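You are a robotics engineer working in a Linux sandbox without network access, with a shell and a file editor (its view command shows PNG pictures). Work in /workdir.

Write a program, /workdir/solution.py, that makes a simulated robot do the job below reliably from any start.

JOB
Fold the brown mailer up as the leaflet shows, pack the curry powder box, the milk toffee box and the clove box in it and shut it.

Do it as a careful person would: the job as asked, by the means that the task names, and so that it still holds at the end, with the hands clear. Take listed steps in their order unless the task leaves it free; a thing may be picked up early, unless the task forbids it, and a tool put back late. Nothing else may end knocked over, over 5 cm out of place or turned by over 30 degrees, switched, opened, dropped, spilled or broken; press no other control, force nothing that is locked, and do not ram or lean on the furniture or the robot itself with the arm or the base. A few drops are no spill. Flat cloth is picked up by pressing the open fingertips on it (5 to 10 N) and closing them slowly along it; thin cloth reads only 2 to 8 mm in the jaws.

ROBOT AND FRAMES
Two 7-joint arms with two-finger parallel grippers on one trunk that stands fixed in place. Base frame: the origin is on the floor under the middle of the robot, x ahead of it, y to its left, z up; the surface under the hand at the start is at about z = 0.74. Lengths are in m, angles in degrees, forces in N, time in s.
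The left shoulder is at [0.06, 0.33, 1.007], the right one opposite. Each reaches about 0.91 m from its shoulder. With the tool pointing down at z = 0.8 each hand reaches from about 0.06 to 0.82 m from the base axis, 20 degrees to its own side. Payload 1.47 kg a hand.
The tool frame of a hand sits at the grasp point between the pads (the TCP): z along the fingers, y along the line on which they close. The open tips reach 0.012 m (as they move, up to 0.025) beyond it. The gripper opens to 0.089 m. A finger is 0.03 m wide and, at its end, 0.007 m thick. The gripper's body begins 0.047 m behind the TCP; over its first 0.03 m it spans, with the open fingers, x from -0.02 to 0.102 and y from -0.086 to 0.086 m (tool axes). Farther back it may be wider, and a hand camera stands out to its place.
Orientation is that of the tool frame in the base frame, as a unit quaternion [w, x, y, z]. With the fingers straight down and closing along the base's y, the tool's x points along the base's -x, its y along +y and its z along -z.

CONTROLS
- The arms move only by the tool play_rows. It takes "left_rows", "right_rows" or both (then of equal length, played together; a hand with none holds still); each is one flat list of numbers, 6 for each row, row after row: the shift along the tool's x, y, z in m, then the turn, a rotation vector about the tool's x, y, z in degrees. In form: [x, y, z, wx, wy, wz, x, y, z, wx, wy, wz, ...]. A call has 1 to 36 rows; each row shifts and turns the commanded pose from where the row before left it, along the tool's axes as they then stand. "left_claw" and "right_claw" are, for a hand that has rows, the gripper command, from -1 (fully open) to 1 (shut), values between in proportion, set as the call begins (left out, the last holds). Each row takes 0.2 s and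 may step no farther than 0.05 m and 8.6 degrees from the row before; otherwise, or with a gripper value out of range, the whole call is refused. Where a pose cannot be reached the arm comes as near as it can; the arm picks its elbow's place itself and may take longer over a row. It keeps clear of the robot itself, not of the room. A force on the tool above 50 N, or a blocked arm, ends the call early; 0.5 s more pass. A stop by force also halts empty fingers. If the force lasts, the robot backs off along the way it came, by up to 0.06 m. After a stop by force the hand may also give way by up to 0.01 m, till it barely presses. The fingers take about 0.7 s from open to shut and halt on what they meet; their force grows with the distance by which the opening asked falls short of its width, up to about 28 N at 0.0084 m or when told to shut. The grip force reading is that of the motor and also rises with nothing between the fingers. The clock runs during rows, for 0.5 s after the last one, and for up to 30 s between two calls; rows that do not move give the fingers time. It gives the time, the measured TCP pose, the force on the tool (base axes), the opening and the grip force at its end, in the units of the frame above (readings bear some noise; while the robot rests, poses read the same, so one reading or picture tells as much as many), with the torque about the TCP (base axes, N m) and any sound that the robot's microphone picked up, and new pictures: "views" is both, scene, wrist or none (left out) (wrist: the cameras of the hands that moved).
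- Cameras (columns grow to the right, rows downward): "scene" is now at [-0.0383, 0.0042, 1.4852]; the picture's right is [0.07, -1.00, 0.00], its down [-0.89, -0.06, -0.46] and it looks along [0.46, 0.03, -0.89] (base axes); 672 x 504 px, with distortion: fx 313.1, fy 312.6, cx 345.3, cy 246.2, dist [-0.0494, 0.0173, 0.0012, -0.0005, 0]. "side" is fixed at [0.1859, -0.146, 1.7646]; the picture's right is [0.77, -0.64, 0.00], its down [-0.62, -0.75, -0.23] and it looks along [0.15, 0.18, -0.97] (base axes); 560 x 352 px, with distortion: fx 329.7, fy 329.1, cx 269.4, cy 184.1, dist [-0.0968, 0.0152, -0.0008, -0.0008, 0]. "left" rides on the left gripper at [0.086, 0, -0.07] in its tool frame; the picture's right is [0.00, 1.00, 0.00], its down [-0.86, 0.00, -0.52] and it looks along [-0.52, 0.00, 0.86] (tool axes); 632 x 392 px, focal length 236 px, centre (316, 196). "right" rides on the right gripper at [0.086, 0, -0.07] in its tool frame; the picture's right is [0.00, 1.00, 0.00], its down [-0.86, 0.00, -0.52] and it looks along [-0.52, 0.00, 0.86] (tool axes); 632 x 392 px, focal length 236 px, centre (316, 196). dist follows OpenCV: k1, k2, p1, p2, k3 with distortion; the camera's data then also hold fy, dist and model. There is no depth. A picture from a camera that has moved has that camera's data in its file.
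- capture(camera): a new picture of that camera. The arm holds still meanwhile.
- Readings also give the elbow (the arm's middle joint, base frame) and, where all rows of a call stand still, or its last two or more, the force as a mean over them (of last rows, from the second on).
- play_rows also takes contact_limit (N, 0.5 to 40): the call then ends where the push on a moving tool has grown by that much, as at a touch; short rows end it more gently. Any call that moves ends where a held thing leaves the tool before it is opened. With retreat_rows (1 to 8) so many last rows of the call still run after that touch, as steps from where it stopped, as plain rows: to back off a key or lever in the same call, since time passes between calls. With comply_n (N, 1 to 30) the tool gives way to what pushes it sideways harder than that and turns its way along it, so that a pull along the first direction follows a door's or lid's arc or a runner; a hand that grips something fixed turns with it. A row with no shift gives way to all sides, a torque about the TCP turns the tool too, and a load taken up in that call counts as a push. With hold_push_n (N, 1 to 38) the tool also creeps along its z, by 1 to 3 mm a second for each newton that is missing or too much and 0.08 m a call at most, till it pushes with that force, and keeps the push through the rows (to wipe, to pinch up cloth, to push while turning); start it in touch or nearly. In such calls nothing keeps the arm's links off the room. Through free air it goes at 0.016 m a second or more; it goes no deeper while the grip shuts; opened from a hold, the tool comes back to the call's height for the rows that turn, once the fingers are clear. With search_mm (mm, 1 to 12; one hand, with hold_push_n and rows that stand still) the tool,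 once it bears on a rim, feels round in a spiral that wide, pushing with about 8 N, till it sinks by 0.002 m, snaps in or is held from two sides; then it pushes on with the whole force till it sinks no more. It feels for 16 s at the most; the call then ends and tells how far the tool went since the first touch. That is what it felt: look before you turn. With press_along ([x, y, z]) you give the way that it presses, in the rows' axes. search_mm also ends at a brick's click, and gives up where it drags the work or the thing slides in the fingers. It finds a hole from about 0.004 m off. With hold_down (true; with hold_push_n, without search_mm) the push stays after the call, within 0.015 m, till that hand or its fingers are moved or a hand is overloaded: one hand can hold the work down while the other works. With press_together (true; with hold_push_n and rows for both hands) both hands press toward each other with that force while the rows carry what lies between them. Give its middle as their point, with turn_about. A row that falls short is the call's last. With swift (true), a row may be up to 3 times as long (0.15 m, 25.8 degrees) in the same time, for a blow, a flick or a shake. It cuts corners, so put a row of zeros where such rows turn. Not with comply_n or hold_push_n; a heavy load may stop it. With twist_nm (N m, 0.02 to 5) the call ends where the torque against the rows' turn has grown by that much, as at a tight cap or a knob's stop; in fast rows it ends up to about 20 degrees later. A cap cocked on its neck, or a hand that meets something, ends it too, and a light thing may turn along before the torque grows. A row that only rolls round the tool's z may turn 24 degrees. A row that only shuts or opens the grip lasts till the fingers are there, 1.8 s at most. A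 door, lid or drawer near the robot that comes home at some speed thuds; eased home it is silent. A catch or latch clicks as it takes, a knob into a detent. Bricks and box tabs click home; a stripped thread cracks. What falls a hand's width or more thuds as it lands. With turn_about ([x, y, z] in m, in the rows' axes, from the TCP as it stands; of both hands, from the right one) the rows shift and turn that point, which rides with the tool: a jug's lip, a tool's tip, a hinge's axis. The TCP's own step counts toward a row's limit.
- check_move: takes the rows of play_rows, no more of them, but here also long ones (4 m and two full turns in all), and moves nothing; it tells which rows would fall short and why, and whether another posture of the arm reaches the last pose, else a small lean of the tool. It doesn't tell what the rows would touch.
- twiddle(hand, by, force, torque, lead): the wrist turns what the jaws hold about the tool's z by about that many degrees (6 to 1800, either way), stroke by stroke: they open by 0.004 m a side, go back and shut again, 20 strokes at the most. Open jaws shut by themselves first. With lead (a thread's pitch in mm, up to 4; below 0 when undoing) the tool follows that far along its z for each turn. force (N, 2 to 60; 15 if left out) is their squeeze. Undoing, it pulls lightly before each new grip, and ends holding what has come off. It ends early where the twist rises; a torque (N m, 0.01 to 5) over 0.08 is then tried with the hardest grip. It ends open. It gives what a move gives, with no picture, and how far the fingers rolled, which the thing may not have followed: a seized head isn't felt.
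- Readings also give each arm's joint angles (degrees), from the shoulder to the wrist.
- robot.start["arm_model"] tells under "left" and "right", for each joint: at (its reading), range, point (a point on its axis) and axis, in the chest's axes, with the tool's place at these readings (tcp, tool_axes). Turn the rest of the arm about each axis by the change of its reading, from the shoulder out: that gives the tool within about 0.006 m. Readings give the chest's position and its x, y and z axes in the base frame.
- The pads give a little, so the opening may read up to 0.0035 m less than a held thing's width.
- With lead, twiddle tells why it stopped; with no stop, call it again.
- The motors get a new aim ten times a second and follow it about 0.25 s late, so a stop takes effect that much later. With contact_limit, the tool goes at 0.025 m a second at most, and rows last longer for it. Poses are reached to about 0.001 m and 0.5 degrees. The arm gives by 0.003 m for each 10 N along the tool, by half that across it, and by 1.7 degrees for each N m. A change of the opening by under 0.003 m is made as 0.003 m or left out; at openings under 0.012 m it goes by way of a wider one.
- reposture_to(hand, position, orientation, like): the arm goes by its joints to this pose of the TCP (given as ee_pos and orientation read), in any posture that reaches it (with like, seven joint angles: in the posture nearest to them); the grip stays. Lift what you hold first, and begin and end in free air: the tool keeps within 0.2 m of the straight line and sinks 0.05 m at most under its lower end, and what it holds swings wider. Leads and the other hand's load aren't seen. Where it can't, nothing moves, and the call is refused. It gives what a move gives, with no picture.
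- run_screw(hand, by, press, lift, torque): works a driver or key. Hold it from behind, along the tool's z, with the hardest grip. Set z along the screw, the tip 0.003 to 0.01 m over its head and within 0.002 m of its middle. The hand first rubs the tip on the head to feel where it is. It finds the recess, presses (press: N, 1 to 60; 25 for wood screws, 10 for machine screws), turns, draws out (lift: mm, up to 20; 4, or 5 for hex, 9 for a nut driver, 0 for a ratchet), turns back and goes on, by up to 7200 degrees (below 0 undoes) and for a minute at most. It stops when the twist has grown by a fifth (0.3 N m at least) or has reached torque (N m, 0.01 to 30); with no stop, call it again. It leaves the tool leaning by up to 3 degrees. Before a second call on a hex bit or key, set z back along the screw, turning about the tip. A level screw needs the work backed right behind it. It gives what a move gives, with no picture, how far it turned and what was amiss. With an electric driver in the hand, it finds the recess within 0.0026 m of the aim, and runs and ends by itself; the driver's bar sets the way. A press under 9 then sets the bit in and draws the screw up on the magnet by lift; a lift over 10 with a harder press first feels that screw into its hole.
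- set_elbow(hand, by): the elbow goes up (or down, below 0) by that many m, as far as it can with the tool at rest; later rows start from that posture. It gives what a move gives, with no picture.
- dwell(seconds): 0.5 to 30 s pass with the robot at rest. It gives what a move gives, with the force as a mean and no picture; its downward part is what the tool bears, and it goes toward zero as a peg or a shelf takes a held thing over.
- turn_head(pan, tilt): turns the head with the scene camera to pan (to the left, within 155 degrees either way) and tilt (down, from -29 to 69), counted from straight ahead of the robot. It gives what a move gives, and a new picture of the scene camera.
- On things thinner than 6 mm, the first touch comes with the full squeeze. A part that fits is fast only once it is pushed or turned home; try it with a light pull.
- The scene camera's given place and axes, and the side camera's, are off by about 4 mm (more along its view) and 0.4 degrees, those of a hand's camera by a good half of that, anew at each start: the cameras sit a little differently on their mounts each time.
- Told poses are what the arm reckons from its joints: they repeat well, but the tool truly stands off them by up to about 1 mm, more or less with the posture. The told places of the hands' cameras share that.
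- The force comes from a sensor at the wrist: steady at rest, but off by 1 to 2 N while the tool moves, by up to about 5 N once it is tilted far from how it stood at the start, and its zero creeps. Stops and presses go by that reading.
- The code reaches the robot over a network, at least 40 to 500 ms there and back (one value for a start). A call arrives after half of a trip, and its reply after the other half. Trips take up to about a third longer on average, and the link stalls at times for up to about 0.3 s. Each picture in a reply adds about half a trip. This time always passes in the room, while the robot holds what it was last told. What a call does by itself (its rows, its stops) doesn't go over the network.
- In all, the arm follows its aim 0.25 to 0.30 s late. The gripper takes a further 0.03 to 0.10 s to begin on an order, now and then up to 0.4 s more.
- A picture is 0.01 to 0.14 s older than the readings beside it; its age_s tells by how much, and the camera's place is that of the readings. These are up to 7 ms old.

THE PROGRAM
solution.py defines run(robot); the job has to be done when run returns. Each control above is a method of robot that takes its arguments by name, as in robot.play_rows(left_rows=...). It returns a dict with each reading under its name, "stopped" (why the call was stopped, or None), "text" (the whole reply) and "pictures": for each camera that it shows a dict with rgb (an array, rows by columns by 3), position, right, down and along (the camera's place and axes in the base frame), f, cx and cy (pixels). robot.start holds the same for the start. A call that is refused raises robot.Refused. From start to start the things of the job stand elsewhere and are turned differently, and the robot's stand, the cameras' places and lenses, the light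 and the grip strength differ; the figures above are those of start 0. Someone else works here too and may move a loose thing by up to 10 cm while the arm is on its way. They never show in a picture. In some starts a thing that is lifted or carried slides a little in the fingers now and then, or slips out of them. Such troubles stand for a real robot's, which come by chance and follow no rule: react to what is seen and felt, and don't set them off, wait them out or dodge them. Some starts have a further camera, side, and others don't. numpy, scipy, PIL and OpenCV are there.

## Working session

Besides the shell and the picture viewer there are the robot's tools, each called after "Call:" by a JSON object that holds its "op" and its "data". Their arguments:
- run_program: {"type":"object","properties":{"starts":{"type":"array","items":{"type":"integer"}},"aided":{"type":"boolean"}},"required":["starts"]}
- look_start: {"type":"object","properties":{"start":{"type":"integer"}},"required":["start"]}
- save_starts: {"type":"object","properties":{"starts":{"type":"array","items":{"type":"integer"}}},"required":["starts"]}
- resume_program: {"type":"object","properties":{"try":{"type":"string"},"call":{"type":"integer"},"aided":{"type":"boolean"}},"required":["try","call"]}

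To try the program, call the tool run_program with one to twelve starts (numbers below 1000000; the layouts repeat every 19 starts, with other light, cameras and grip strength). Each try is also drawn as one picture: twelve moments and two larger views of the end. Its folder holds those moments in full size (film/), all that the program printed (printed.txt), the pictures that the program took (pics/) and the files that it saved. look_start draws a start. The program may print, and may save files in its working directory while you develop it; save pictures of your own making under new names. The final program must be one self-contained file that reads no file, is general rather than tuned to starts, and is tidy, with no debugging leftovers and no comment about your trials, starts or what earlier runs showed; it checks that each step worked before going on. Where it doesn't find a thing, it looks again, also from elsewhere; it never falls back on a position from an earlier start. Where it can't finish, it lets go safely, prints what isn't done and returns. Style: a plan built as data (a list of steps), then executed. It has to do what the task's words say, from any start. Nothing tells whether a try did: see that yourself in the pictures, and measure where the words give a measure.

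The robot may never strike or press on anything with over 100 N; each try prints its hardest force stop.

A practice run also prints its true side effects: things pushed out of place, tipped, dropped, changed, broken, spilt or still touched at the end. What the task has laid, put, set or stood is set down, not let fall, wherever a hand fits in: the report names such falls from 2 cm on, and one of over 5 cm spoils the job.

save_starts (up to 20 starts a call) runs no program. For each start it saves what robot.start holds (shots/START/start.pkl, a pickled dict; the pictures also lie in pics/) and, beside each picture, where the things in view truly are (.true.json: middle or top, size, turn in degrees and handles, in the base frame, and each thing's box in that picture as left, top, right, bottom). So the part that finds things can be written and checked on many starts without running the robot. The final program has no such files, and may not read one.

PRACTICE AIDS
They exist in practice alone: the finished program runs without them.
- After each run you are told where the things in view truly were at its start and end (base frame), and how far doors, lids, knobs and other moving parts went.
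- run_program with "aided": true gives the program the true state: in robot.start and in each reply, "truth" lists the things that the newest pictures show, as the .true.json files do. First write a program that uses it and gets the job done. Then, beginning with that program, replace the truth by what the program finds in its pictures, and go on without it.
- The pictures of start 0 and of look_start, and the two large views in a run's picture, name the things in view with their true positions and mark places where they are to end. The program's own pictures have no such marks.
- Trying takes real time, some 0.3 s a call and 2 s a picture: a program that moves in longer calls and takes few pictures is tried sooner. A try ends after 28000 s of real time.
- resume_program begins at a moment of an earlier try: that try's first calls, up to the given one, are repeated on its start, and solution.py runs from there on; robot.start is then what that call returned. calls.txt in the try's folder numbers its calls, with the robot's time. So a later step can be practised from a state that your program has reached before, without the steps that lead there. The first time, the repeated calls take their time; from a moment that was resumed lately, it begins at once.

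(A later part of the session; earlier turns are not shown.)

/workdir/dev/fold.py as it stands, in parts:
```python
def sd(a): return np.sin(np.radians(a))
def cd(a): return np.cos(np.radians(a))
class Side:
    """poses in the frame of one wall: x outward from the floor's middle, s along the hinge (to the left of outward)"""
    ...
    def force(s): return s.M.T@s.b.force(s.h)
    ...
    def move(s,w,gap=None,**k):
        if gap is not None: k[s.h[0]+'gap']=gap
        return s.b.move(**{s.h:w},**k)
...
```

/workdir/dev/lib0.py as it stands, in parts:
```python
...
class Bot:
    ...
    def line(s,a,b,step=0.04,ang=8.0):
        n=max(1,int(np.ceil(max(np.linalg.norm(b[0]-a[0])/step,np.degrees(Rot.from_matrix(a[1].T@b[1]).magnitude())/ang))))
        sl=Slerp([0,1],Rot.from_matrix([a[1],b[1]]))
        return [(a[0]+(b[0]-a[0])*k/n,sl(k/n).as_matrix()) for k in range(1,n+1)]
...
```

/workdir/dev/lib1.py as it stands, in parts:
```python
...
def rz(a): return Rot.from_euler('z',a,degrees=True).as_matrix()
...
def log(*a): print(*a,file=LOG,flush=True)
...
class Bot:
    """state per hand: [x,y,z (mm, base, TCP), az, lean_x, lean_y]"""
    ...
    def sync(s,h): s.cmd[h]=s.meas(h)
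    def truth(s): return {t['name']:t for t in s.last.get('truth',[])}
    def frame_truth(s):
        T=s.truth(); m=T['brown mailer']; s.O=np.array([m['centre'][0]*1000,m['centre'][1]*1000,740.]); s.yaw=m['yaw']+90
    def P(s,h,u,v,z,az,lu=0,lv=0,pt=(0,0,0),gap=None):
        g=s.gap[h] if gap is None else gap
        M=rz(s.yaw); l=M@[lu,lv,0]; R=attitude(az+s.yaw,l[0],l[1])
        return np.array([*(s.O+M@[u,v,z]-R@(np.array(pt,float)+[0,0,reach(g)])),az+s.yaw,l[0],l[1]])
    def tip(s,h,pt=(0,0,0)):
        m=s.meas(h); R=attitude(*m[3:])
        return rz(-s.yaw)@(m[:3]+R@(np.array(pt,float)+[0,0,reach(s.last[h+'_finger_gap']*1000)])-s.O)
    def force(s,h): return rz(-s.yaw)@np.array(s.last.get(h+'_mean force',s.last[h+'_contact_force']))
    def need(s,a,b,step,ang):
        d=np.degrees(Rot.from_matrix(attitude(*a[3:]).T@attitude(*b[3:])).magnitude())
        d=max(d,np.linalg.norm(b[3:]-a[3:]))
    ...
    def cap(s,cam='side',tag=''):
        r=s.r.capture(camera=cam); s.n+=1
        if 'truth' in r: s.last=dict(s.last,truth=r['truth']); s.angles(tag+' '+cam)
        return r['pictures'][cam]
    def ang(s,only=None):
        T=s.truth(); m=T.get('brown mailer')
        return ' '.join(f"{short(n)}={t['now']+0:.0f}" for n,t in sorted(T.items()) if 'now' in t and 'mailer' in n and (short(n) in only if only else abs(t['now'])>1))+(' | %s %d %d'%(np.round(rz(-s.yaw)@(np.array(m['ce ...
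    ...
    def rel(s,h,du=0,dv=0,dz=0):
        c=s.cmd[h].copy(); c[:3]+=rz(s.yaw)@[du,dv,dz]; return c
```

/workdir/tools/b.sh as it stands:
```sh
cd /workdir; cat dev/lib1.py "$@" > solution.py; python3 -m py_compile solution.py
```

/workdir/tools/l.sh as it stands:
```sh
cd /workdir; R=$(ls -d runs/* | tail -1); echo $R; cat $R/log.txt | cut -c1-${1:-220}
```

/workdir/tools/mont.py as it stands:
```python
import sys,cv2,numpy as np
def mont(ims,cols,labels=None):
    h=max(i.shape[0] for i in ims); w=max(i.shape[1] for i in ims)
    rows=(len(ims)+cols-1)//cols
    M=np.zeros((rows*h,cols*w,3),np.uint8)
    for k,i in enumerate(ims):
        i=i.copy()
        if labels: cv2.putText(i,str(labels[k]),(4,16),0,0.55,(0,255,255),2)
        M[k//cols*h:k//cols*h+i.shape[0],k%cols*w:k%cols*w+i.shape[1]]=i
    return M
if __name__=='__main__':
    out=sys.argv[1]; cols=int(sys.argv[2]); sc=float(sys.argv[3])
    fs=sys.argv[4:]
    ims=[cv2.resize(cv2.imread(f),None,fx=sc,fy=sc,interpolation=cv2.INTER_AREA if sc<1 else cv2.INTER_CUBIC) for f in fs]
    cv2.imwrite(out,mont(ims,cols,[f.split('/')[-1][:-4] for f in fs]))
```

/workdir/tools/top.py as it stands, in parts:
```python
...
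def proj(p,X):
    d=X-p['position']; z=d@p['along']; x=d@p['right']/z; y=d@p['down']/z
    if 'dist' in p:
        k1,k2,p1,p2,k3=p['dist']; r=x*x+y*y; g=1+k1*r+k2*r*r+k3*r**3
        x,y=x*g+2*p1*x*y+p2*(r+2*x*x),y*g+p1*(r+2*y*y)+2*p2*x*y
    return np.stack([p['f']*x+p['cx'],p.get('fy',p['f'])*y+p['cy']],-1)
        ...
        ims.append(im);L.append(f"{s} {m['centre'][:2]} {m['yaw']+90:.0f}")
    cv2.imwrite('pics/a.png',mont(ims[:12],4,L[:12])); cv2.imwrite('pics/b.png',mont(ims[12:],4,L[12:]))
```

Call:
{"op": "resume_program", "data": {"try": "014_start9", "call": 22, "aided": true}}

```text
start 9: the program ran to its end; ended at 478 s after 39 calls; force stops 0; side effects: mailer is still touched; picture: runs/015_start9/film.png
truly, at the start (base frame, m): brown mailer middle [0.337, 0.163, 0.741], turned -98.0 degrees; curry powder box middle [0.524, -0.062, 0.75], turned 18.0 degrees; brown mailer inside top [0.341, 0.162, 0.743], turned -98.0 degrees; milk toffee box middle [0.406, -0.136, 0.749], turned 9.0 degrees; clove box middle [0.547, -0.166, 0.749], turned -154.0 degrees; brown mailer back wall middle [0.423, 0.151, 0.741], turned to -0.0 degrees (shut 90.0, open 0.0); brown mailer left back ear middle [0.438, 0.267, 0.741], turned to 0.0 degrees (shut 90.0, open 0.0); brown mailer lid middle [0.508, 0.139, 0.741], turned to -0.0 degrees (shut 90.0, open 0.0); brown mailer left lid wing middle [0.523, 0.245, 0.741], turned to 0.0 degrees (shut 90.0, open 0.0); brown mailer left outer wall middle [0.354, 0.288, 0.741], turned to -0.0 degrees (shut 90.0, open 0.0); brown mailer right inner wall middle [0.311, -0.029, 0.741], turned to 0.0 degrees (shut 90.0, open 0.0); brown mailer right back ear middle [0.406, 0.035, 0.741], turned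 to 0.0 degrees (shut 90.0, open 0.0); brown mailer right lid wing middle [0.494, 0.033, 0.741], turned to 0.0 degrees (shut 90.0, open 0.0); cup lid middle [0.485, -0.322, 0.746], turned 90.0 degrees; brown mailer right wall top middle [0.315, 0.004, 0.741], turned to 0.0 degrees (shut 90.0, open 0.0); brown mailer left wall top middle [0.358, 0.321, 0.741], turned to 0.0 degrees (shut 90.0, open 0.0)
truly, at the end (base frame, m): brown mailer middle [0.343, 0.16, 0.741], turned -96.0 degrees; curry powder box middle [0.524, -0.062, 0.75], turned 18.0 degrees; brown mailer inside top [0.347, 0.16, 0.743], turned -96.0 degrees; milk toffee box middle [0.406, -0.136, 0.749], turned 9.0 degrees; clove box middle [0.547, -0.166, 0.749], turned -154.0 degrees; brown mailer back wall middle [0.429, 0.152, 0.742], turned to 0.1 degrees (shut 90.0, open 0.0); brown mailer front wall middle [0.28, 0.166, 0.771], turned to 77.7 degrees (shut 90.0, open 0.0); brown mailer right front ear middle [0.269, 0.049, 0.77], turned to 0.0 degrees (shut 90.0, open 0.0); brown mailer left back ear middle [0.439, 0.269, 0.742], turned to 0.1 degrees (shut 90.0, open 0.0); brown mailer left outer wall middle [0.355, 0.286, 0.742], turned to 0.1 degrees (shut 90.0, open 0.0); brown mailer lid middle [0.514, 0.143, 0.742], turned to -0.1 degrees (shut 90.0, open 0.0); brown mailer right back ear middle [0.416, 0.035, 0.742], turned to 0.0 degrees (shut 90.0, open 0.0); brown mailer right outer wall middle [0.33, 0.034, 0.742], turned to 0.1 degrees (shut 90.0, open 0.0); brown mailer left front ear middle [0.291, 0.283, 0.77], turned to 0.0 degrees (shut 90.0, open 0.0); brown mailer left wall top middle [0.358, 0.32, 0.742], turned to -0.1 degrees (shut 90.0, open 0.0); brown mailer left lid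 wing middle [0.525, 0.25, 0.742], turned to -0.0 degrees (shut 90.0, open 0.0)
truly, parts that move: brown mailer back wall turns from 90 (shut) to 0 (open) degrees: -0 at the start, -0 to 0.3 on the way, 0.1 at the end; brown mailer left back ear turns from 90 (shut) to 0 (open) degrees: 0 at the start, 0 to 0.1 on the way, 0.1 at the end; brown mailer lid turns from 90 (shut) to 0 (open) degrees: -0 at the start, -0.1 to -0 on the way, -0.1 at the end; brown mailer left lid wing turns from 90 (shut) to 0 (open) degrees: 0 at the start, 0 to 0 on the way, -0 at the end; brown mailer left outer wall turns from 90 (shut) to 0 (open) degrees: -0 at the start, -0 to 0.1 on the way, 0.1 at the end; brown mailer right inner wall turns from 90 (shut) to 0 (open) degrees: 0 at the start, 0 to 0 on the way, 0 at the end; brown mailer right back ear turns from 90 (shut) to 0 (open) degrees: 0 at the start, 0 to 0 on the way, 0 at the end; brown mailer right lid wing turns from 90 (shut) to 0 (open) degrees: 0 at the start, 0 to 0 on the way, 0 at the end
```

```bash
cd /workdir; tools/l.sh 200 | sed 's/(l [^)]*)//'
```

```text
runs/015_start9
1 push90  r tip[-73.1 -42.   51.6] F[-3.3  1.1  1.2]    F=90 lFE=0 | [1 0 1] 0 0
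   held [-3.    0.61  1.19] F=90 | [1 0 1] 0 0
2 free  r tip[-123.3  -43.5   45.6] F[-0.1 -0.5  0.1]    F=52 lFE=0 | [1 0 1] 0 0
   rest 52.2
3 push110  r tip[-56.2 -41.5  48. ] F[-3.  -1.1  1.3]    F=109 lFE=0 | [1 0 1] 0 0
4 free  r tip[-124.3  -41.5   44.9] F[-0.1 -0.8  0.2]    F=58 lFE=0 | [1 0 1] 0 0
   rest 58.2
5 push110  r tip[-55.2 -41.5  47.7] F[-2.9 -1.1  1.5]    F=110 lFE=0 | [1 0 1] 0 0
   held [-2.4  -1.    1.42] F=110 | [1 0 1] 0 0
6 free  r tip[-124.   -41.1   45. ] F[-0.4 -0.7 -0.2]    F=65 lFE=0 | [1 0 1] 0 0
   rest 64.8
7 push132  r tip[-39.2 -42.1  39.5] F[-2.3 -0.5  1.4]    F=131 lFE=0 | [1 0 1] 0 0
8 free  r tip[-124.7  -42.3   45.5] F[ 0.1 -0.6 -0.3]    F=72 lFE=0 | [1 0 1] 0 0
   rest 71.6
9 push132  r tip[-39.3 -42.   39.4] F[-2.4 -0.4  1.7]    F=131 lFE=0 | [1 0 1] 0 0
10 free  r tip[-124.3  -42.1   45.2] F[-0.1 -0.6 -0. ]    F=74 lFE=0 | [1 0 1] 0 0
   rest 74.3
11 push132  r tip[-38.7 -42.1  38.7] F[-2.8 -1.   1.3]    F=132 lFE=0 | [1 0 1] 0 0
   held [-2.59 -1.08  0.99] F=132 | [1 0 1] 0 0
12 free  r tip[-123.4  -42.7   44.9] F[-0.1 -0.7 -0.2]    F=78 lFE=0 | [1 0 1] 0 0
   rest 77.8
13 push132  r tip[-39.3 -41.1  40.5] F[-1.7 -1.1  2. ]    F=130 lFE=0 | [1 0 1] 0 0
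   held [-1.56 -0.94  1.67] F=130 | [1 0 1] 0 0
14 free  r tip[-124.4  -42.    46.2] F[-0.1 -0.8  0.1]    F=78 lFE=0 | [1 0 1] 0 0
   rest 77.8
15 push132  r tip[-38.9 -41.3  40.1] F[-1.7 -0.6  1.9]    F=131 lFE=0 | [1 0 1] 0 0
   held [-1.01 -0.39  1.94] F=131 | [1 0 1] 0 0
16 free  r tip[-123.8  -41.9   46. ] F[-0.1 -0.5  0. ]    F=78 lFE=0 | [1 0 1] 0 0
   rest 77.8
17 push132  r tip[-39.  -41.3  40.1] F[-2.5 -1.1  1. ]    F=131 lFE=0 | [1 0 1] 0 0
   held [-2.26 -0.92  1.12] F=131 | [1 0 1] 0 0
   held [-1.52 -0.68  1.92] F=131 | [2 0 1] 0 0
   held [-1.31 -0.8   1.87] F=131 | [2 0 1] 0 0
18 free  r tip[-123.8  -41.5   45.7] F[ 0.  -1.   0.1]    F=78 lFE=0 | [2 0 1] 0 0
   rest 77.8
   rest 77.8
   rest 77.7
   rest 77.7
   rest 77.7
```

```bash
cd /workdir; ls runs/002_start9/pics/*.png | xargs -n1 basename | tr '\n' ' '; echo; python3 - <<'E'
import json,glob
for f in sorted(glob.glob('runs/00[234]_start9/pics/*.json')):
    if 'left' in f or 'right' in f:
        d=json.load(open(f)); print(f[5:],d.get('position'),d.get('along'))
E
```

```text
000_left.png 000_right.png 000_scene.png 000_side.png 003_scene.png 004_left.png 004_scene.png 005_left.png 006_left.png 007_left.png 009_left.png 010_left.png 011_right.png 011_scene.png 012_left.png 012_scene.png 013_right.png 016_right.png 
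002_start9/pics/000_left.json [0.3346, 0.1927, 1.1345] [0.5166, 0.0, -0.8562]
002_start9/pics/000_right.json [0.3568, -0.133, 1.112] [0.5164, -0.0028, -0.8563]
002_start9/pics/004_left.json [0.5092, 0.1598, 0.9382] [0.9134, -0.0042, -0.4071]
002_start9/pics/005_left.json [0.5293, 0.0608, 0.9384] [0.9136, -0.0011, -0.4066]
002_start9/pics/006_left.json [0.3822, 0.1601, 1.0539] [0.0076, -0.0024, -1.0]
002_start9/pics/007_left.json [0.3118, 0.1599, 0.974] [0.0022, 0.0004, -1.0]
002_start9/pics/009_left.json [0.2121, 0.1394, 0.9739] [0.0062, 0.0009, -1.0]
002_start9/pics/010_left.json [0.314, 0.1396, 0.9702] [0.5127, -0.0014, -0.8586]
002_start9/pics/011_right.json [0.3766, -0.1764, 0.9252] [0.2401, 0.9254, -0.2933]
002_start9/pics/012_left.json [0.3889, 0.2246, 0.9687] [0.0637, -0.5177, -0.8532]
002_start9/pics/013_right.json [0.3759, -0.1776, 0.9251] [0.2404, 0.9254, -0.2929]
002_start9/pics/016_right.json [0.376, -0.1775, 0.9251] [0.2402, 0.9255, -0.293]
003_start9/pics/000_left.json [0.3346, 0.1927, 1.1345] [0.5166, 0.0, -0.8562]
003_start9/pics/000_right.json [0.3568, -0.133, 1.112] [0.5164, -0.0028, -0.8563]
004_start9/pics/000_left.json [0.3346, 0.1927, 1.1345] [0.5166, 0.0, -0.8562]
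004_start9/pics/000_right.json [0.3568, -0.133, 1.112] [0.5164, -0.0028, -0.8563]
004_start9/pics/007_right.json [0.399, -0.1277, 0.9295] [0.003, 0.9875, -0.1578]
004_start9/pics/009_right.json [0.3993, -0.1282, 0.9294] [0.0041, 0.9874, -0.1577]
004_start9/pics/012_right.json [0.3993, -0.1282, 0.9294] [0.004, 0.9874, -0.1577]
004_start9/pics/014_right.json [0.3993, -0.1282, 0.9294] [0.004, 0.9874, -0.1577]
004_start9/pics/017_right.json [0.3993, -0.1282, 0.9294] [0.004, 0.9874, -0.1577]
004_start9/pics/019_right.json [0.399, -0.2385, 1.0194] [0.0059, 0.9874, -0.1586]
004_start9/pics/022_right.json [0.399, -0.2381, 1.0194] [0.0047, 0.9873, -0.1588]
```

```bash
cd /workdir; cat > tools/pic.py <<'E'
import json,cv2,numpy as np,sys
sys.path.insert(0,'tools')
from top import proj
def load(f):
    d=json.load(open(f.replace('.png','.json'))); p={k:(np.array(v) if isinstance(v,list) else v) for k,v in d.items()}
    p['rgb']=cv2.imread(f)[...,::-1].copy(); return p
def rect(p,c,yaw,u0,u1,v0,v1,s,z=0.7429):
    U,V=np.meshgrid(np.arange(u1,u0,-s),np.arange(v1,v0,-s),indexing='ij'); a=np.radians(yaw)
    X=np.stack([c[0]+(U*np.cos(a)-V*np.sin(a))/1000,c[1]+(U*np.sin(a)+V*np.cos(a))/1000,U*0+z],-1)
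    q=proj(p,X).astype(np.float32)
    return cv2.remap(p['rgb'][...,::-1].copy(),q[...,0],q[...,1],cv2.INTER_CUBIC)
E
python3 - <<'E'
import sys; sys.path.insert(0,'tools')
from pic import *
a=rect(load('runs/002_start9/pics/007_left.png'),(0.337,0.163),-7.6,-130,160,-240,240,1/3.)
for u in range(-120,160,20): cv2.putText(a,str(u),(0,int((160-u)*3)+4),0,0.4,(0,255,255),1); cv2.line(a,(30,int((160-u)*3)),(40,int((160-u)*3)),(0,255,255))
for v in range(-220,240,20): cv2.putText(a,str(v),(int((240-v)*3)-10,12),0,0.4,(0,255,255),1); cv2.line(a,(int((240-v)*3),15),(int((240-v)*3),25),(0,255,255))
cv2.imwrite('pics/a.png',a)
a=rect(load('runs/002_start9/pics/010_left.png'),(0.337,0.163),-7.6,40,300,-160,160,1/3.)
for u in range(40,300,20): cv2.putText(a,str(u),(0,int((300-u)*3)+4),0,0.4,(0,255,255),1); cv2.line(a,(30,int((300-u)*3)),(40,int((300-u)*3)),(0,255,255))
for v in range(-140,160,20): cv2.putText(a,str(v),(int((160-v)*3)-10,12),0,0.4,(0,255,255),1); cv2.line(a,(int((160-v)*3),15),(int((160-v)*3),25),(0,255,255))
cv2.imwrite('pics/b.png',a)
E
```

```text
(no output)
```

View /workdir/pics/a.png

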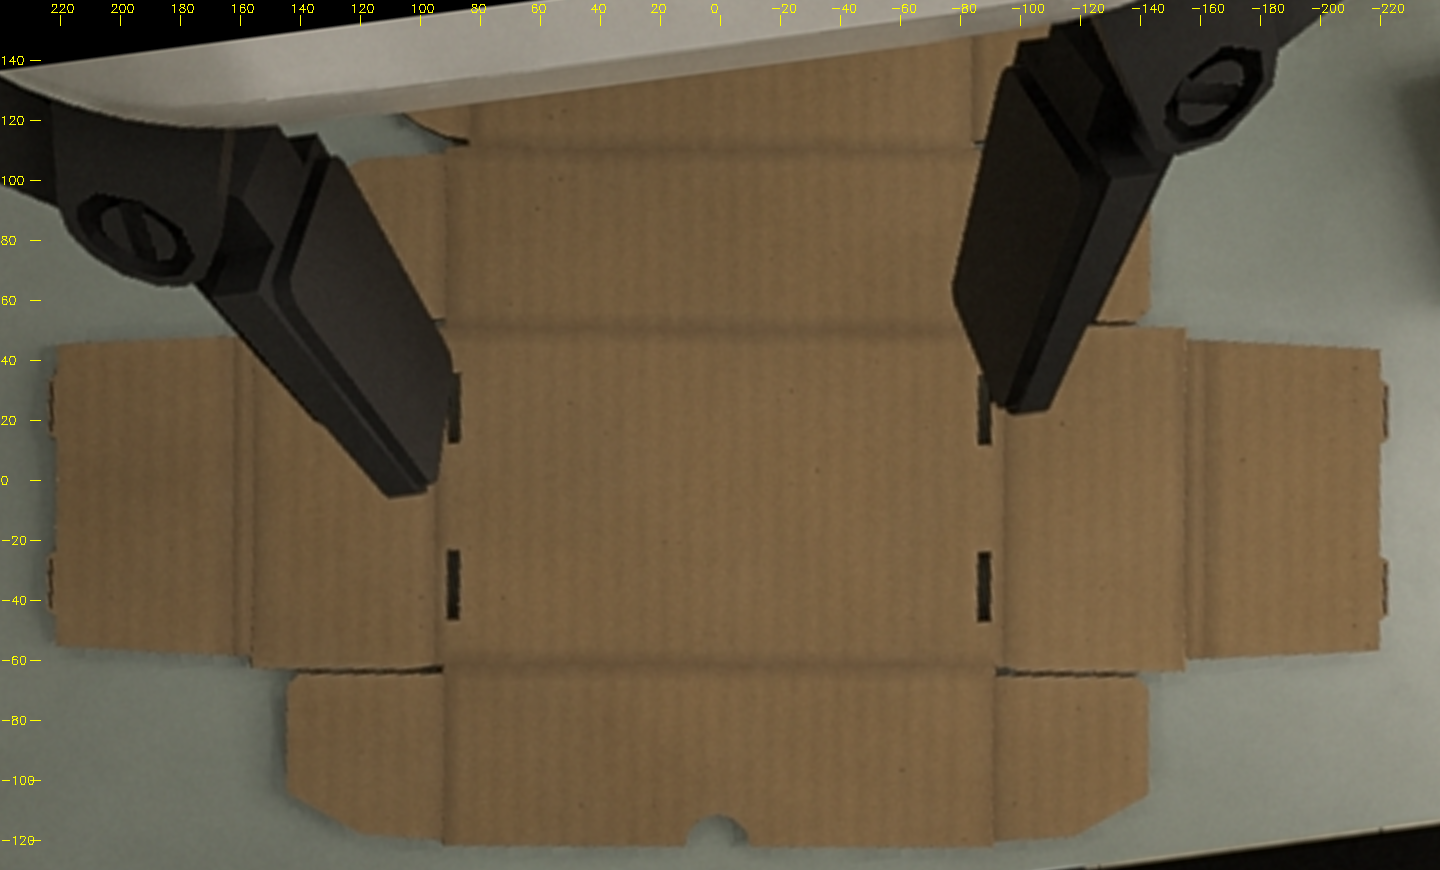

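View /workdir/pics/b.png

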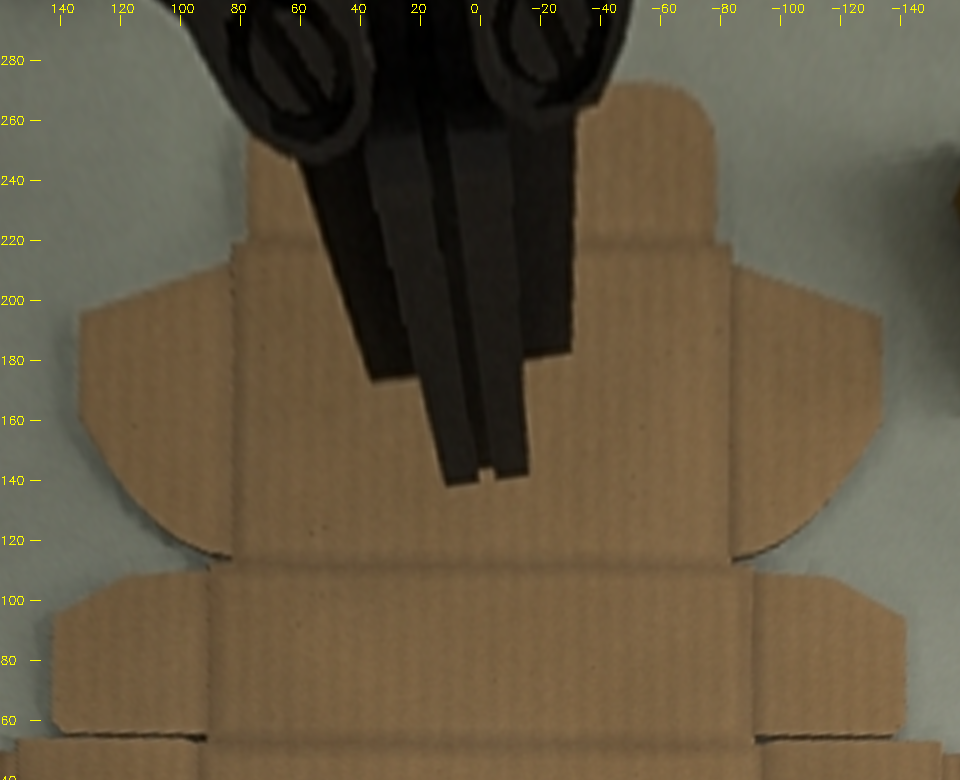

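```bash
cd /workdir; cat > dev/e9.py <<'E'
def run(robot):
    b=Bot(robot); b.frame_truth(); b.O=np.array([341.5,160.5,740]); b.yaw=-6; b.gap['right']=40; b.cmd['right'][3]%=360
    b.watch=['F','lFE']
    S=Side(b,'right',180); y=42
    def push(th,r=52): return S(56.5+r*cd(th)+1.5*sd(th),y,1.5+r*sd(th)-1.5*cd(th),pt=C)
    last=90
    for th,T in((140,6),(146,6),(152,6),(158,6)):
        S.move([push(t) for t in range(last,th,5)]+[push(th)],step=6,hold=2,tag=f'push{th}')
        while T>0:
            b.last=robot.dwell(seconds=min(T,30)); T-=30; log('   held',np.round(b.force('right'),2),b.ang(['F','lFE']))
        S.move([push(t) for t in range(th,89,-10)]+[push(90),S(90,y,46,pt=C)],step=8,hold=4,tag='free')
        b.last=robot.dwell(seconds=2); log('   rest',b.truth()['brown mailer front wall']['now'])
E
tools/b.sh dev/fold.py dev/e9.py
```

```text
(no output)
```

Call:
{"op": "resume_program", "data": {"try": "014_start9", "call": 22, "aided": true}}

```text
start 9: the program ran to its end; ended at 128 s after 16 calls; force stops 0; side effects: mailer is still touched; picture: runs/016_start9/film.png
truly, at the start (base frame, m): brown mailer middle [0.337, 0.163, 0.741], turned -98.0 degrees; curry powder box middle [0.524, -0.062, 0.75], turned 18.0 degrees; brown mailer inside top [0.341, 0.162, 0.743], turned -98.0 degrees; milk toffee box middle [0.406, -0.136, 0.749], turned 9.0 degrees; clove box middle [0.547, -0.166, 0.749], turned -154.0 degrees; brown mailer back wall middle [0.423, 0.151, 0.741], turned to -0.0 degrees (shut 90.0, open 0.0); brown mailer left back ear middle [0.438, 0.267, 0.741], turned to 0.0 degrees (shut 90.0, open 0.0); brown mailer lid middle [0.508, 0.139, 0.741], turned to -0.0 degrees (shut 90.0, open 0.0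); brown mailer left lid wing middle [0.523, 0.245, 0.741], turned to 0.0 degrees (shut 90.0, open 0.0); brown mailer left outer wall middle [0.354, 0.288, 0.741], turned to -0.0 degrees (shut 90.0, open 0.0); brown mailer right inner wall middle [0.311, -0.029, 0.741], turned to 0.0 degrees (shut 90.0, open 0.0); brown mailer right back ear middle [0.406, 0.035, 0.741], turned to 0.0 degrees (shut 90.0, open 0.0); brown mailer right lid wing middle [0.494, 0.033, 0.741], turned to 0.0 degrees (shut 90.0, open 0.0); cup lid middle [0.485, -0.322, 0.746], turned 90.0 degrees; brown mailer right wall top middle [0.315, 0.004, 0.741], turned to 0.0 degrees (shut 90.0, open 0.0); brown mailer left wall top middle [0.358, 0.321, 0.741], turned to 0.0 degrees (shut 90.0, open 0.0)
truly, at the end (base frame, m): brown mailer middle [0.342, 0.16, 0.741], turned -96.0 degrees; curry powder box middle [0.524, -0.062, 0.75], turned 18.0 degrees; brown mailer inside top [0.346, 0.16, 0.743], turned -96.0 degrees; milk toffee box middle [0.406, -0.136, 0.749], turned 9.0 degrees; clove box middle [0.547, -0.166, 0.749], turned -154.0 degrees; brown mailer back wall middle [0.429, 0.152, 0.742], turned to 0.1 degrees (shut 90.0, open 0.0); brown mailer front wall middle [0.287, 0.166, 0.772], turned to 91.4 degrees (shut 90.0, open 0.0); brown mailer right front ear middle [0.264, 0.053, 0.771], turned to -28.2 degrees (shut 90.0, open 0.0); brown mailer left back ear middle [0.439, 0.269, 0.742], turned to 0.0 degrees (shut 90.0, open 0.0); brown mailer left outer wall middle [0.355, 0.286, 0.742], turned to 0.0 degrees (shut 90.0, open 0.0); brown mailer lid middle [0.514, 0.143, 0.742], turned to -0.1 degrees (shut 90.0, open 0.0); brown mailer right back ear middle [0.416, 0.035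, 0.742], turned to 0.0 degrees (shut 90.0, open 0.0); brown mailer right outer wall middle [0.33, 0.034, 0.742], turned to 0.1 degrees (shut 90.0, open 0.0); brown mailer left front ear middle [0.286, 0.281, 0.771], turned to -28.2 degrees (shut 90.0, open 0.0); brown mailer left wall top middle [0.358, 0.32, 0.742], turned to -0.0 degrees (shut 90.0, open 0.0); brown mailer left lid wing middle [0.525, 0.25, 0.742], turned to -0.0 degrees (shut 90.0, open 0.0)
truly, parts that move: brown mailer back wall turns from 90 (shut) to 0 (open) degrees: -0 at the start, -0 to 0.2 on the way, 0.1 at the end; brown mailer left back ear turns from 90 (shut) to 0 (open) degrees: 0 at the start, 0 to 0 on the way, 0 at the end; brown mailer lid turns from 90 (shut) to 0 (open) degrees: -0 at the start, -0.1 to -0 on the way, -0.1 at the end; brown mailer left lid wing turns from 90 (shut) to 0 (open) degrees: 0 at the start, 0 to 0 on the way, -0 at the end; brown mailer left outer wall turns from 90 (shut) to 0 (open) degrees: -0 at the start, -0 to -0 on the way, 0 at the end; brown mailer right inner wall turns from 90 (shut) to 0 (open) degrees: 0 at the start, 0 to 0 on the way, 0 at the end; brown mailer right back ear turns from 90 (shut) to 0 (open) degrees: 0 at the start, 0 to 0 on the way, 0 at the end; brown mailer right lid wing turns from 90 (shut) to 0 (open) degrees: 0 at the start, 0 to 0 on the way, 0 at the end
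```

```bash
cd /workdir; tools/l.sh 200 | sed 's/(l [^)]*)//'
```

```text
runs/016_start9
1 push140  r tip[-33.7 -42.6  37.1] F[-4.9 -1.9  3.8]    F=138 lFE=-5 | [1 0 1] 0 0
   held [-4.35 -1.49  2.95] F=138 lFE=-6 | [1 0 1] 0 0
2 free  r tip[-103.4  -43.3   44.7] F[ 0.1 -0.7 -0. ]    F=81 lFE=-1 | [1 0 1] 0 0
   rest 81.0
3 push146  r tip[-30.8 -41.6  34.6] F[-5.4 -2.2  6.3]    F=142 lFE=-13 | [1 0 1] 0 0
   held [-4.75 -1.86  5.66] F=142 lFE=-14 | [1 0 1] 0 0
4 free  r tip[-103.7  -42.8   42.8] F[-0.  -0.5  0.1]    F=84 lFE=-3 | [1 0 1] 0 0
   rest 84.4
5 push152  r tip[-28.4 -40.7  31.4] F[-7.5 -4.3 10. ] ERR[-2  1  4  0  0  0] J[  50   24   11  117   -6   40 -108]    F=146 lFE=-24 | [1 0 1] 0 0
   held [-5.9  -3.24  7.35] F=147 lFE=-28 | [1 0 1] 0 0
6 free  r tip[-103.8  -42.8   42.3] F[-0.2 -0.4  0.2] ERR[ 1 -1 -4  0  0  0] J[  55   18   15  123   -7   39 -100]    F=88 lFE=-13 | [1 0 1] 0 0
   rest 87.6
7 push158  r tip[-25.9 -41.1  27.7] F[-7.2 -4.8 12.8] ERR[-2  1  5  0  0  0] J[  51   24   10  117   -7   40 -109]    F=150 lFE=-39 | [1 0 1] 0 0
   held [-4.14 -2.6   7.16] F=153 lFE=-53 | [1 0 1] 0 0
8 free  r tip[-104.1  -42.7   43.2] F[-0.1 -0.5  0. ]    F=91 lFE=-28 | [1 0 1] 0 0
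   rest 91.4
```

```bash
cd /workdir; python3 - <<'E'
s=open('dev/lib1.py').read()
s=s.replace("""m['centre'][1]*1000,740.]); s.yaw=m['yaw']+90
""","""m['centre'][1]*1000,740.]); s.yaw=m['yaw']+90
        K={'left outer wall':(0,95.8),'right outer wall':(0,-95.8),'back wall':(56.5,0),'front wall':(-56.5,0)}
        a=[(0,0)]; q=[s.O[:2]]
        for k,v in K.items():
            if 'brown mailer '+k in T: a.append(v); q.append(np.array(T['brown mailer '+k]['pivot'][:2])*1000)
        a=np.array(a)@[1,1j]; q=np.array(q)@[1,1j]
        if len(a)>2:
            w=np.degrees(np.angle(np.sum((q-q.mean())*np.conj(a-a.mean())))); s.yaw=(s.yaw+w)/2
            o=np.mean(q-a*np.exp(1j*np.radians(s.yaw))); s.O[:2]=o.real,o.imag
        log('   frame',np.round(s.O,1),round(s.yaw,1))
""")
open('dev/lib1.py','w').write(s)
E
cat > dev/fold.py <<'E'
def sd(a): return np.sin(np.radians(a))
def cd(a): return np.cos(np.radians(a))
class Side:
    """poses in the frame of one wall: x outward from the floor's middle, s along the hinge (to the left of outward)"""
    def __init__(s,b,h,az,turn=0): s.b,s.h,s.az,s.turn=b,h,az,turn; s.M=rz(az); s.flip=np.array([cd(turn),cd(turn),1]) if turn%180==0 else np.ones(3)
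    def __call__(s,x,y,z,lean=0,roll=0,yaw=0,pt=(0,0,0),gap=None):
        p=s.M@[x,y,z]; l=s.M@[lean,roll,0]
        return s.b.P(s.h,*p,s.az+s.turn+yaw,l[0],l[1],pt=s.flip*pt,gap=gap)
    def tip(s,pt=(0,0,0)): return s.M.T@s.b.tip(s.h,s.flip*pt)
    def force(s): return s.M.T@s.b.force(s.h)
    def along(s,d): return s.b.along(s.h,s.M@np.array(d,float))
    def move(s,w,gap=None,**k):
        if gap is not None: k[s.h[0]+'gap']=gap
        return s.b.move(**{s.h:w},**k)
    def settle(s,w,**k):
        s.b.sync(s.h); return s.move(w,**k)

def hold(b,h,pose,N=25):
    b.move(**{h:pose(40)}); b.move(**{h:pose(13)})
    b.move(**{h:pose(-2)},step=3,contact_limit=3,tag='hold')
    b.move(**{h:b.cmd[h]},hold=6,hold_push_n=N,hold_down=True,press_along=b.along(h,[0,0,-1]))
def up(b,h,dz):
    b.sync(h); b.move(**{h:[b.rel(h,dz=8),b.rel(h,dz=dz)]},step=20)
def look(b,cam='side'):
    b.cap(cam); b.frame_truth()
def dwell(b,t,tag=''):
    b.last=b.r.dwell(seconds=t); log('   dwell',tag,np.round(b.force('left'),1),np.round(b.force('right'),1),b.ang())
C=(-15,0,0)
def pry(S,edge,y,N,h=6,n=3):
    b=S.b; PT={1:(-15,23.5,0),-1:(-15,-23.5,0)}
    def at(s,x,z,roll,yaw): return S(x,y-23.5*s,z,roll=roll*s,yaw=-yaw*s,pt=PT[s],gap=40)
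    S.move(at(1,edge+8,30,0,4),gap=40,hold=1)
    S.move(at(1,edge+8,6,0,4))
    S.move(at(1,edge+8,-3,0,4),step=3,contact_limit=2,tag='table')
    z0=S.tip(PT[1])[2]+0.6
    S.move(at(1,edge+7,z0,0,4))
    S.move(at(1,edge-8,z0,0,4),step=2,contact_limit=2,tag='edge')
    k=lambda:dict(hold_push_n=N,press_along=S.along([-1,0,0]))
    S.move(b.cmd[S.h],hold=4,tag='press',**k())
    r=np.degrees(np.arcsin(h/50)); s=1
    for i in range(n):
        x=S.tip(PT[s])[0]
        S.move([at(s,x,z0+h,r,4),at(s,x,z0+h,r,0),at(-s,x,z0+.3,-r,4)],step=1,ang=1.5,tag='walk',**k()); s=-s
    x=S.tip(PT[s])[0]
    S.move([at(s,x,z0+1,0,4),at(s,x,z0+1,0,0)],step=1.5,ang=2,tag='level',**k())
    return S.tip(C)
def on(hinge,r,th): return np.array([hinge+r*cd(th)+1.5*sd(th),1.5+r*sd(th)-1.5*cd(th)])
def front(b):
    L=lambda *a,**k:b.P('left',*a,**k); R=lambda *a,**k:b.P('right',*a,**k)
    b.move(left=L(0,100,220,-90),right=R(-100,-200,220,170),lgap=0,rgap=0)
    b.move(left=L(32,10,100,90,40,10),right=R(-140,-40,80,170))
    hold(b,'left',lambda z:L(32,10,z,90,40,10),30)
    b.cap(); b.watch=['F','lFE']
    S=Side(b,'right',180); y=42
    pry(S,117,y,6); th=15
    for t in (30,45,58):
        x,_,z=S.tip(C); d=on(0,60.5,t)-on(0,60.5,th); th=t
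        S.move(S(x+d[0],y,z+d[1],pt=C),step=1.5,hold_push_n=5,press_along=S.along([-1,0,0]),tag='arc')
    def push(th,r=52): x,z=on(52,r,th); return S(x,y,z,pt=C)
    S.move([S(on(52,60.5,70)[0],y,46,pt=C)]+[push(t) for t in range(90,151,10)],step=5,hold=2,tag='over')
    dwell(b,6)
    S.move([push(t) for t in range(140,89,-10)]+[S(85,y,50,pt=C),S(90,y,100,pt=C)],step=8,hold=2,tag='free')
    up(b,'left',100)
    b.move(left=L(0,200,220,0),right=R(-60,-100,200,90))
def drag(b,x,y,yaw):
    R=lambda *a,**k:b.P('right',*a,**k)
    b.move(right=R(-58,-30,90,90,gap=30),rgap=30)
    b.move(right=R(-58,-30,28,90))
    b.move(right=R(-58,-30,28,90,gap=3),rgap=0,hold=5,tag='grip')
    a=np.array([*b.O[:2],b.yaw]); W=[]
    for f in np.linspace(0,1,6)[1:]:
        q=a+(np.array([x,y,yaw])-a)*f; b.O[:2]=q[:2]; b.yaw=q[2]; W.append(R(-58,-30,28,90,gap=3))
    b.move(right=W,step=10,ang=3,hold=2,tag='dragged')
    b.move(rgap=30,hold=3); up(b,'right',90)
def back(b):
    L=lambda *a,**k:b.P('left',*a,**k); R=lambda *a,**k:b.P('right',*a,**k)
    b.watch=['B','Lid','T','lBE']
    S=Side(b,'left',0,-180); y=-30
    b.move(right=R(-25,-145,130,-90,0,-30,gap=0),rgap=0,left=S(260,y,280))
    hold(b,'right',lambda z:R(-25,-145,z,-90,0,-30,pt=(15,0,0)),30)
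    b.cap()
    S.move(S(289,y,60,pt=C))
    pry(S,281,y,4,h=7); th=5
    for t in (12,20,30,40,50,60):
        x,_,z=S.tip(C); d=on(0,222,t)-on(0,222,th); th=t
        S.move(S(x+d[0],y,z+d[1],pt=C),step=3,hold_push_n=2.5,press_along=S.along([-1,0,0]),tag='arc')
    def push(th,r,yaw=0):
        x,z=on(56.5,r,th); return S(x+15,y,z,yaw=yaw)
    S.move([push(t,205) for t in(75,85,95,105,115)],step=12,tag='top')
    S.move(push(120,205,180),gap=0,tag='spin')
    S.move([push(122,150,180),push(120,100,180),push(120,52,180)],step=10,tag='down')
    S.move([push(t,52,180) for t in(130,140,149)],step=4,hold=2,tag='over')
    dwell(b,6)
    S.move([push(t,52,180) for t in(140,125,115)]+[S(75,y,50,yaw=180,lean=5),S(130,y,55,yaw=180,lean=5),S(130,y,260,yaw=180)],step=10,tag='free')
    up(b,'right',120)
E
cat > dev/e10.py <<'E'
def run(robot):
    b=Bot(robot); b.frame_truth()
    front(b); look(b); drag(b,285,190,0); look(b); back(b); look(b)
E
tools/b.sh dev/fold.py dev/e10.py
```

```text
(no output)
```

Call:
{"op": "run_program", "data": {"starts": [9], "aided": true}}

```text
start 9: the program ran to its end; ended at 174 s after 64 calls; force stops 0; side effects: none; picture: runs/017_start9/film.png
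truly, at the start (base frame, m): brown mailer middle [0.337, 0.163, 0.741], turned -98.0 degrees; curry powder box middle [0.524, -0.062, 0.75], turned 18.0 degrees; brown mailer inside top [0.341, 0.162, 0.743], turned -98.0 degrees; milk toffee box middle [0.406, -0.136, 0.749], turned 9.0 degrees; clove box middle [0.547, -0.166, 0.749], turned -154.0 degrees; brown mailer back wall middle [0.423, 0.151, 0.741], turned to -0.0 degrees (shut 90.0, open 0.0); brown mailer left back ear middle [0.438, 0.267, 0.741], turned to 0.0 degrees (shut 90.0, open 0.0); brown mailer lid middle [0.508, 0.139, 0.741], turned to -0.0 degrees (shut 90.0, open 0.0); brown mailer left lid wing middle [0.523, 0.245, 0.741], turned to 0.0 degrees (shut 90.0, open 0.0); brown mailer left outer wall middle [0.354, 0.288, 0.741], turned to -0.0 degrees (shut 90.0, open 0.0); brown mailer right inner wall middle [0.311, -0.029, 0.741], turned to 0.0 degrees (shut 90.0, open 0.0); brown mailer right back ear middle [0.406, 0.035, 0.741], turned to 0.0 degrees (shut 90.0, open 0.0); brown mailer right lid wing middle [0.494, 0.033, 0.741], turned to 0.0 degrees (shut 90.0, open 0.0); cup lid middle [0.485, -0.322, 0.746], turned 90.0 degrees; brown mailer right wall top middle [0.315, 0.004, 0.741], turned to 0.0 degrees (shut 90.0, open 0.0); brown mailer left wall top middle [0.358, 0.321, 0.741], turned to 0.0 degrees (shut 90.0, open 0.0)
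truly, at the end (base frame, m): brown mailer middle [0.281, 0.192, 0.742], turned -89.0 degrees; curry powder box middle [0.524, -0.062, 0.75], turned 18.0 degrees; brown mailer inside top [0.285, 0.192, 0.743], turned -89.0 degrees; milk toffee box middle [0.406, -0.136, 0.749], turned 9.0 degrees; clove box middle [0.547, -0.166, 0.749], turned -154.0 degrees; brown mailer right front ear middle [0.22, 0.074, 0.771], turned to -7.6 degrees (shut 90.0, open 0.0); brown mailer right wall top middle [0.284, 0.031, 0.742], turned to 1.3 degrees (shut 90.0, open 0.0); brown mailer right outer wall middle [0.283, 0.065, 0.742], turned to -0.0 degrees (shut 90.0, open 0.0); brown mailer right inner wall middle [0.284, -0.002, 0.743], turned to 0.0 degrees (shut 90.0, open 0.0); brown mailer right back ear middle [0.369, 0.076, 0.742], turned to 0.0 degrees (shut 90.0, open 0.0); brown mailer front wall middle [0.222, 0.191, 0.772], turned to 84.2 degrees (shut 90.0, open 0.0); brown mailer back wall middle [0.368, 0.193, 0.742], turned to 1.2 degrees (shut 90.0, open 0.0); brown mailer right lid wing middle [0.456, 0.087, 0.742], turned to -0.0 degrees (shut 90.0, open 0.0); brown mailer lid middle [0.454, 0.194, 0.742], turned to -1.5 degrees (shut 90.0, open 0.0); brown mailer left front ear middle [0.217, 0.308, 0.771], turned to -7.6 degrees (shut 90.0, open 0.0); brown mailer left outer wall middle [0.279, 0.318, 0.742], turned to 0.0 degrees (shut 90.0, open 0.0)
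truly, parts that move: brown mailer back wall turns from 90 (shut) to 0 (open) degrees: -0 at the start, -0.1 to 15 on the way, 1.2 at the end; brown mailer left back ear turns from 90 (shut) to 0 (open) degrees: 0 at the start, 0 to 0.1 on the way, 0 at the end; brown mailer lid turns from 90 (shut) to 0 (open) degrees: -0 at the start, -1.5 to 12.8 on the way, -1.5 at the end; brown mailer left lid wing turns from 90 (shut) to 0 (open) degrees: 0 at the start, 0 to 0 on the way, -0 at the end; brown mailer left outer wall turns from 90 (shut) to 0 (open) degrees: -0 at the start, -0 to 0.1 on the way, 0 at the end; brown mailer right inner wall turns from 90 (shut) to 0 (open) degrees: 0 at the start, 0 to 0 on the way, 0 at the end; brown mailer right back ear turns from 90 (shut) to 0 (open) degrees: 0 at the start, 0 to 0 on the way, 0 at the end; brown mailer right lid wing turns from 90 (shut) to 0 (open) degrees: 0 at the start, 0 to 0 on the way, -0 at the end
```

```bash
cd /workdir; tools/l.sh 200 | sed 's/([lr] [^)]*)//' | tail -n +18
```

```text
16 walk  r tip[-128.3  -42.7    2.5] F[-4.1 -0.6 -1.8]    F=11 lFE=0 | [ 3 -2  1] 2 0
17 level  r tip[-127.3  -43.     0.1] F[-6.3 -1.1 -2. ]    F=11 lFE=0 | [ 3 -2  1] 2 0
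18 arc  r tip[-125.4  -41.8   14. ] F[-4.8 -0.8 -2.2]    F=20 lFE=0 | [ 3 -2  2] 2 0
19 arc  r tip[-119.3  -41.4   27.5] F[-4.6 -1.5 -2.1]    F=33 lFE=0 | [ 3 -2  2] 2 0
20 arc  r tip[-111.4  -41.3   37.2] F[-4.2 -2.1 -0.9]    F=45 lFE=0 | [ 3 -2  1] 2 0
21 over  r tip[-24.1 -39.3  34.7] F[-7.3 -1.2  6.8] ERR[-1  3  6  0  0  0] J[  51   23   11  117   -6   40 -106]    F=143 lFE=-16 | [ 4 -1  1] 2 0
   dwell  [-0.9  0.  29.3] [-6.2 -0.5  5.2] F=144 lFE=-20 rFE=-20 | [ 4 -1  1] 2 0
22 free  r tip[-101.   -44.    96.1] F[-0.  -0.5 -0. ] ERR[ 4 -2 -4  0  0  0] J[ 55  13  15 120  -5  48 -98]    F=84 lFE=-8 | [ 4 -1  1] 2 0
23   l tip[31.   9.8 95.8] F[0.  0.  0.4] ERR[ -5   2 -10   0   0   0] J[ 13  19   4 114  14  86  93]   F=84 lFE=-8 | [ 2 -2  2] 2 0
24   l tip[  0.1 199.7 219.5] F[0.1 0.5 0.1] r tip[-60.6 -99.9 200.8] F[-0.1 -0.6  0.4]   F=84 lFE=-8 | [ 2 -2  2] 2 0
   >> 25  side F=84 lFE=-8 rFE=-8 | [ 2 -2  2] 2 0
   frame [339. 161. 740.] -6.0
26   r tip[-58.5 -28.9  90.5] F[-0.4 -0.3  0.3] gap30.0   F=84 lFE=-8 | [0 0 2] 0 0
27   r tip[-58.2 -29.7  28. ] F[-0.1 -0.4 -0.2]   F=84 lFE=-8 | [0 0 2] 0 0
28 grip  r tip[-58.5 -30.1  28.2] F[ 0.2 -0.9  0.2] gap2.7   F=90 lFE=-8 | [-1  0  2] 0 0
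29 dragged  r tip[-58.6 -29.9  28.2] F[ 0.  -0.8  0.1]   F=90 lFE=-8 | [-1  0  2] 0 0
30   r tip[-58.7 -29.8  28.1] F[-0.3 -0.7  0.1] gap30.0   F=84 lFE=-8 | [-2  0  2] 0 0
31   r tip[-58.3 -30.  117.6] F[-0.2 -0.6  0.2]   F=84 lFE=-8 | [-2  0  2] 0 0
   >> 32  side F=84 lFE=-8 rFE=-8 | [-2  0  2] 0 0
   frame [283.4 190.  740. ] -0.1
33   l tip[261.3 -29.9 279.5] F[0.5 0.3 0.5] r tip[ -25.1 -144.4  130.2] F[-0.3 -0.3  0.1] gap0.0   B=0 Lid=0 T=0 | [0 0 2] 0 0
34   r tip[ -24.9 -131.7   47.7] F[-0.2 -0.9  0.5]   B=0 Lid=0 | [0 0 2] 0 0
35   r tip[ -24.7 -131.7   20.9] F[-0.3 -0.5  0.2]   B=0 Lid=0 | [0 0 2] 0 0
36 hold  r tip[ -24.9 -131.2    9.9] F[-0.2 -1.   0.5] TOUCH  B=0 Lid=0 | [0 0 2] 0 0
37   r tip[ -24.6 -131.2    8.9] F[-4.8 -8.  26.2]   B=0 Lid=0 | [1 0 2] 0 0
   >> 38  side F=84 lFE=-8 rFE=-8 rTop=1 | [1 0 2] 0 0
39   l tip[304.5 -28.8  60. ] F[0.5 0.4 0.8]    B=0 Lid=0 T=0 | [1 1 2] 0 0
40   l tip[305.5 -29.9  29.2] F[0.6 0.4 0.3] gap39.9    B=-0 Lid=0 T=0 | [1 1 2] 0 0
41   l tip[305.3 -30.3   5.3] F[0.5 1.1 0.2]    B=-0 Lid=0 T=0 | [1 1 2] 0 0
42 table  l tip[305.1 -30.3   0.4] F[0.4 0.6 0.6]  TOUCH  B=-0 Lid=0 T=0 | [1 1 2] 0 0
43   l tip[304.9 -30.4   0.9] F[0.3 0.7 0.6]    B=-0 Lid=0 T=0 | [1 1 2] 0 0
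44 edge  l tip[298.2 -30.1   0.5] F[1.6 1.  0.1]  TOUCH  B=-0 Lid=0 T=0 | [1 1 2] 0 0
45 press  l tip[298.2 -29.9   1.1] F[3.4 0.9 0.3]    B=0 Lid=0 T=0 | [1 1 2] 0 0
46 walk  l tip[297.9 -29.3   4.8] F[3.8 1.2 0.2]    B=1 Lid=1 T=0 | [1 1 2] 0 0
47 walk  l tip[297.1 -30.5   3.8] F[4.9 1.4 0. ]    B=2 Lid=2 T=0 | [0 1 2] 0 0
48 walk  l tip[295.3 -29.6   4.1] F[2.9 0.8 0.7]    B=3 Lid=3 T=0 | [-1  2  2] 1 0
49 level  l tip[294.1 -29.3   2. ] F[4.2 1.7 0.2]    B=3 Lid=3 T=0 | [-1  2  2] 1 0
50 arc  l tip[291.3 -31.2  29.2] F[ 1.3  0.7 -0.1]    B=6 Lid=6 T=1 | [-1  2  2] 1 0
51 arc  l tip[284.5 -30.4  58.7] F[ 1.9  0.1 -0.2]    B=10 Lid=9 T=2 | [-1  2  2] 1 0
52 arc  l tip[273.1 -30.6  94.5] F[ 2.2  0.6 -0.2]    B=15 Lid=13 T=4 | [-1  2  2] 1 0
53 arc  l tip[252.2 -30.2 125.6] F[0.3 0.4 0. ]    B=1 Lid=-2 T=1 | [-2  2  2] 1 0
54 arc  l tip[215.8 -29.9 152.5] F[0.3 0.3 0.1]    B=1 Lid=-2 T=1 | [-1  3  2] 1 0
55 arc  l tip[179.6 -30.4 174.8] F[0.7 0.7 0.3]    B=1 Lid=-2 T=1 | [-1  3  2] 1 0
56 top  l tip[-13.  -28.1 187.7] F[0.5 0.8 0. ]    B=1 Lid=-2 | [-1  3  2] 1 0
57 spin  l tip[-29.3 -29.9 181. ] F[0.6 0.5 0.5] gap0.0    B=1 Lid=-2 | [-1  3  2] 1 0
58 down  l tip[ 46.2 -30.6  48.3] F[0.5 0.3 0.7]    B=1 lBE=0 Lid=-2 | [-1  3  2] 1 0
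59 over  l tip[ 28.  -30.1  30.4] F[0.5 0.6 0.4]    B=1 lBE=0 Lid=-2 | [-1  3  2] 1 0
   dwell  [0.5 0.6 0.5] [-3.6 -5.5 29.5] B=1 F=84 Lid=-2 rFE=-8 rTop=2 | [-1  3  2] 1 0
60 free  l tip[130.4 -30.6 261.2] F[0.4 0.7 0.3]    B=1 Lid=-2 | [-1  3  2] 1 0
61   r tip[ -23.3 -131.2  116. ] F[-0.1 -0.9  0. ] ERR[  0  -2 -13   0   0   1] J[ 57 -11   5 153  52  18 105]   B=1 Lid=-2 | [-2  2  2] 1 0
   >> 62  side B=1 F=84 lFE=-8 Lid=-2 rFE=-8 rTop=1 | [-2  2  2] 1 0
   frame [281.4 191.8 740. ] 1.0
```

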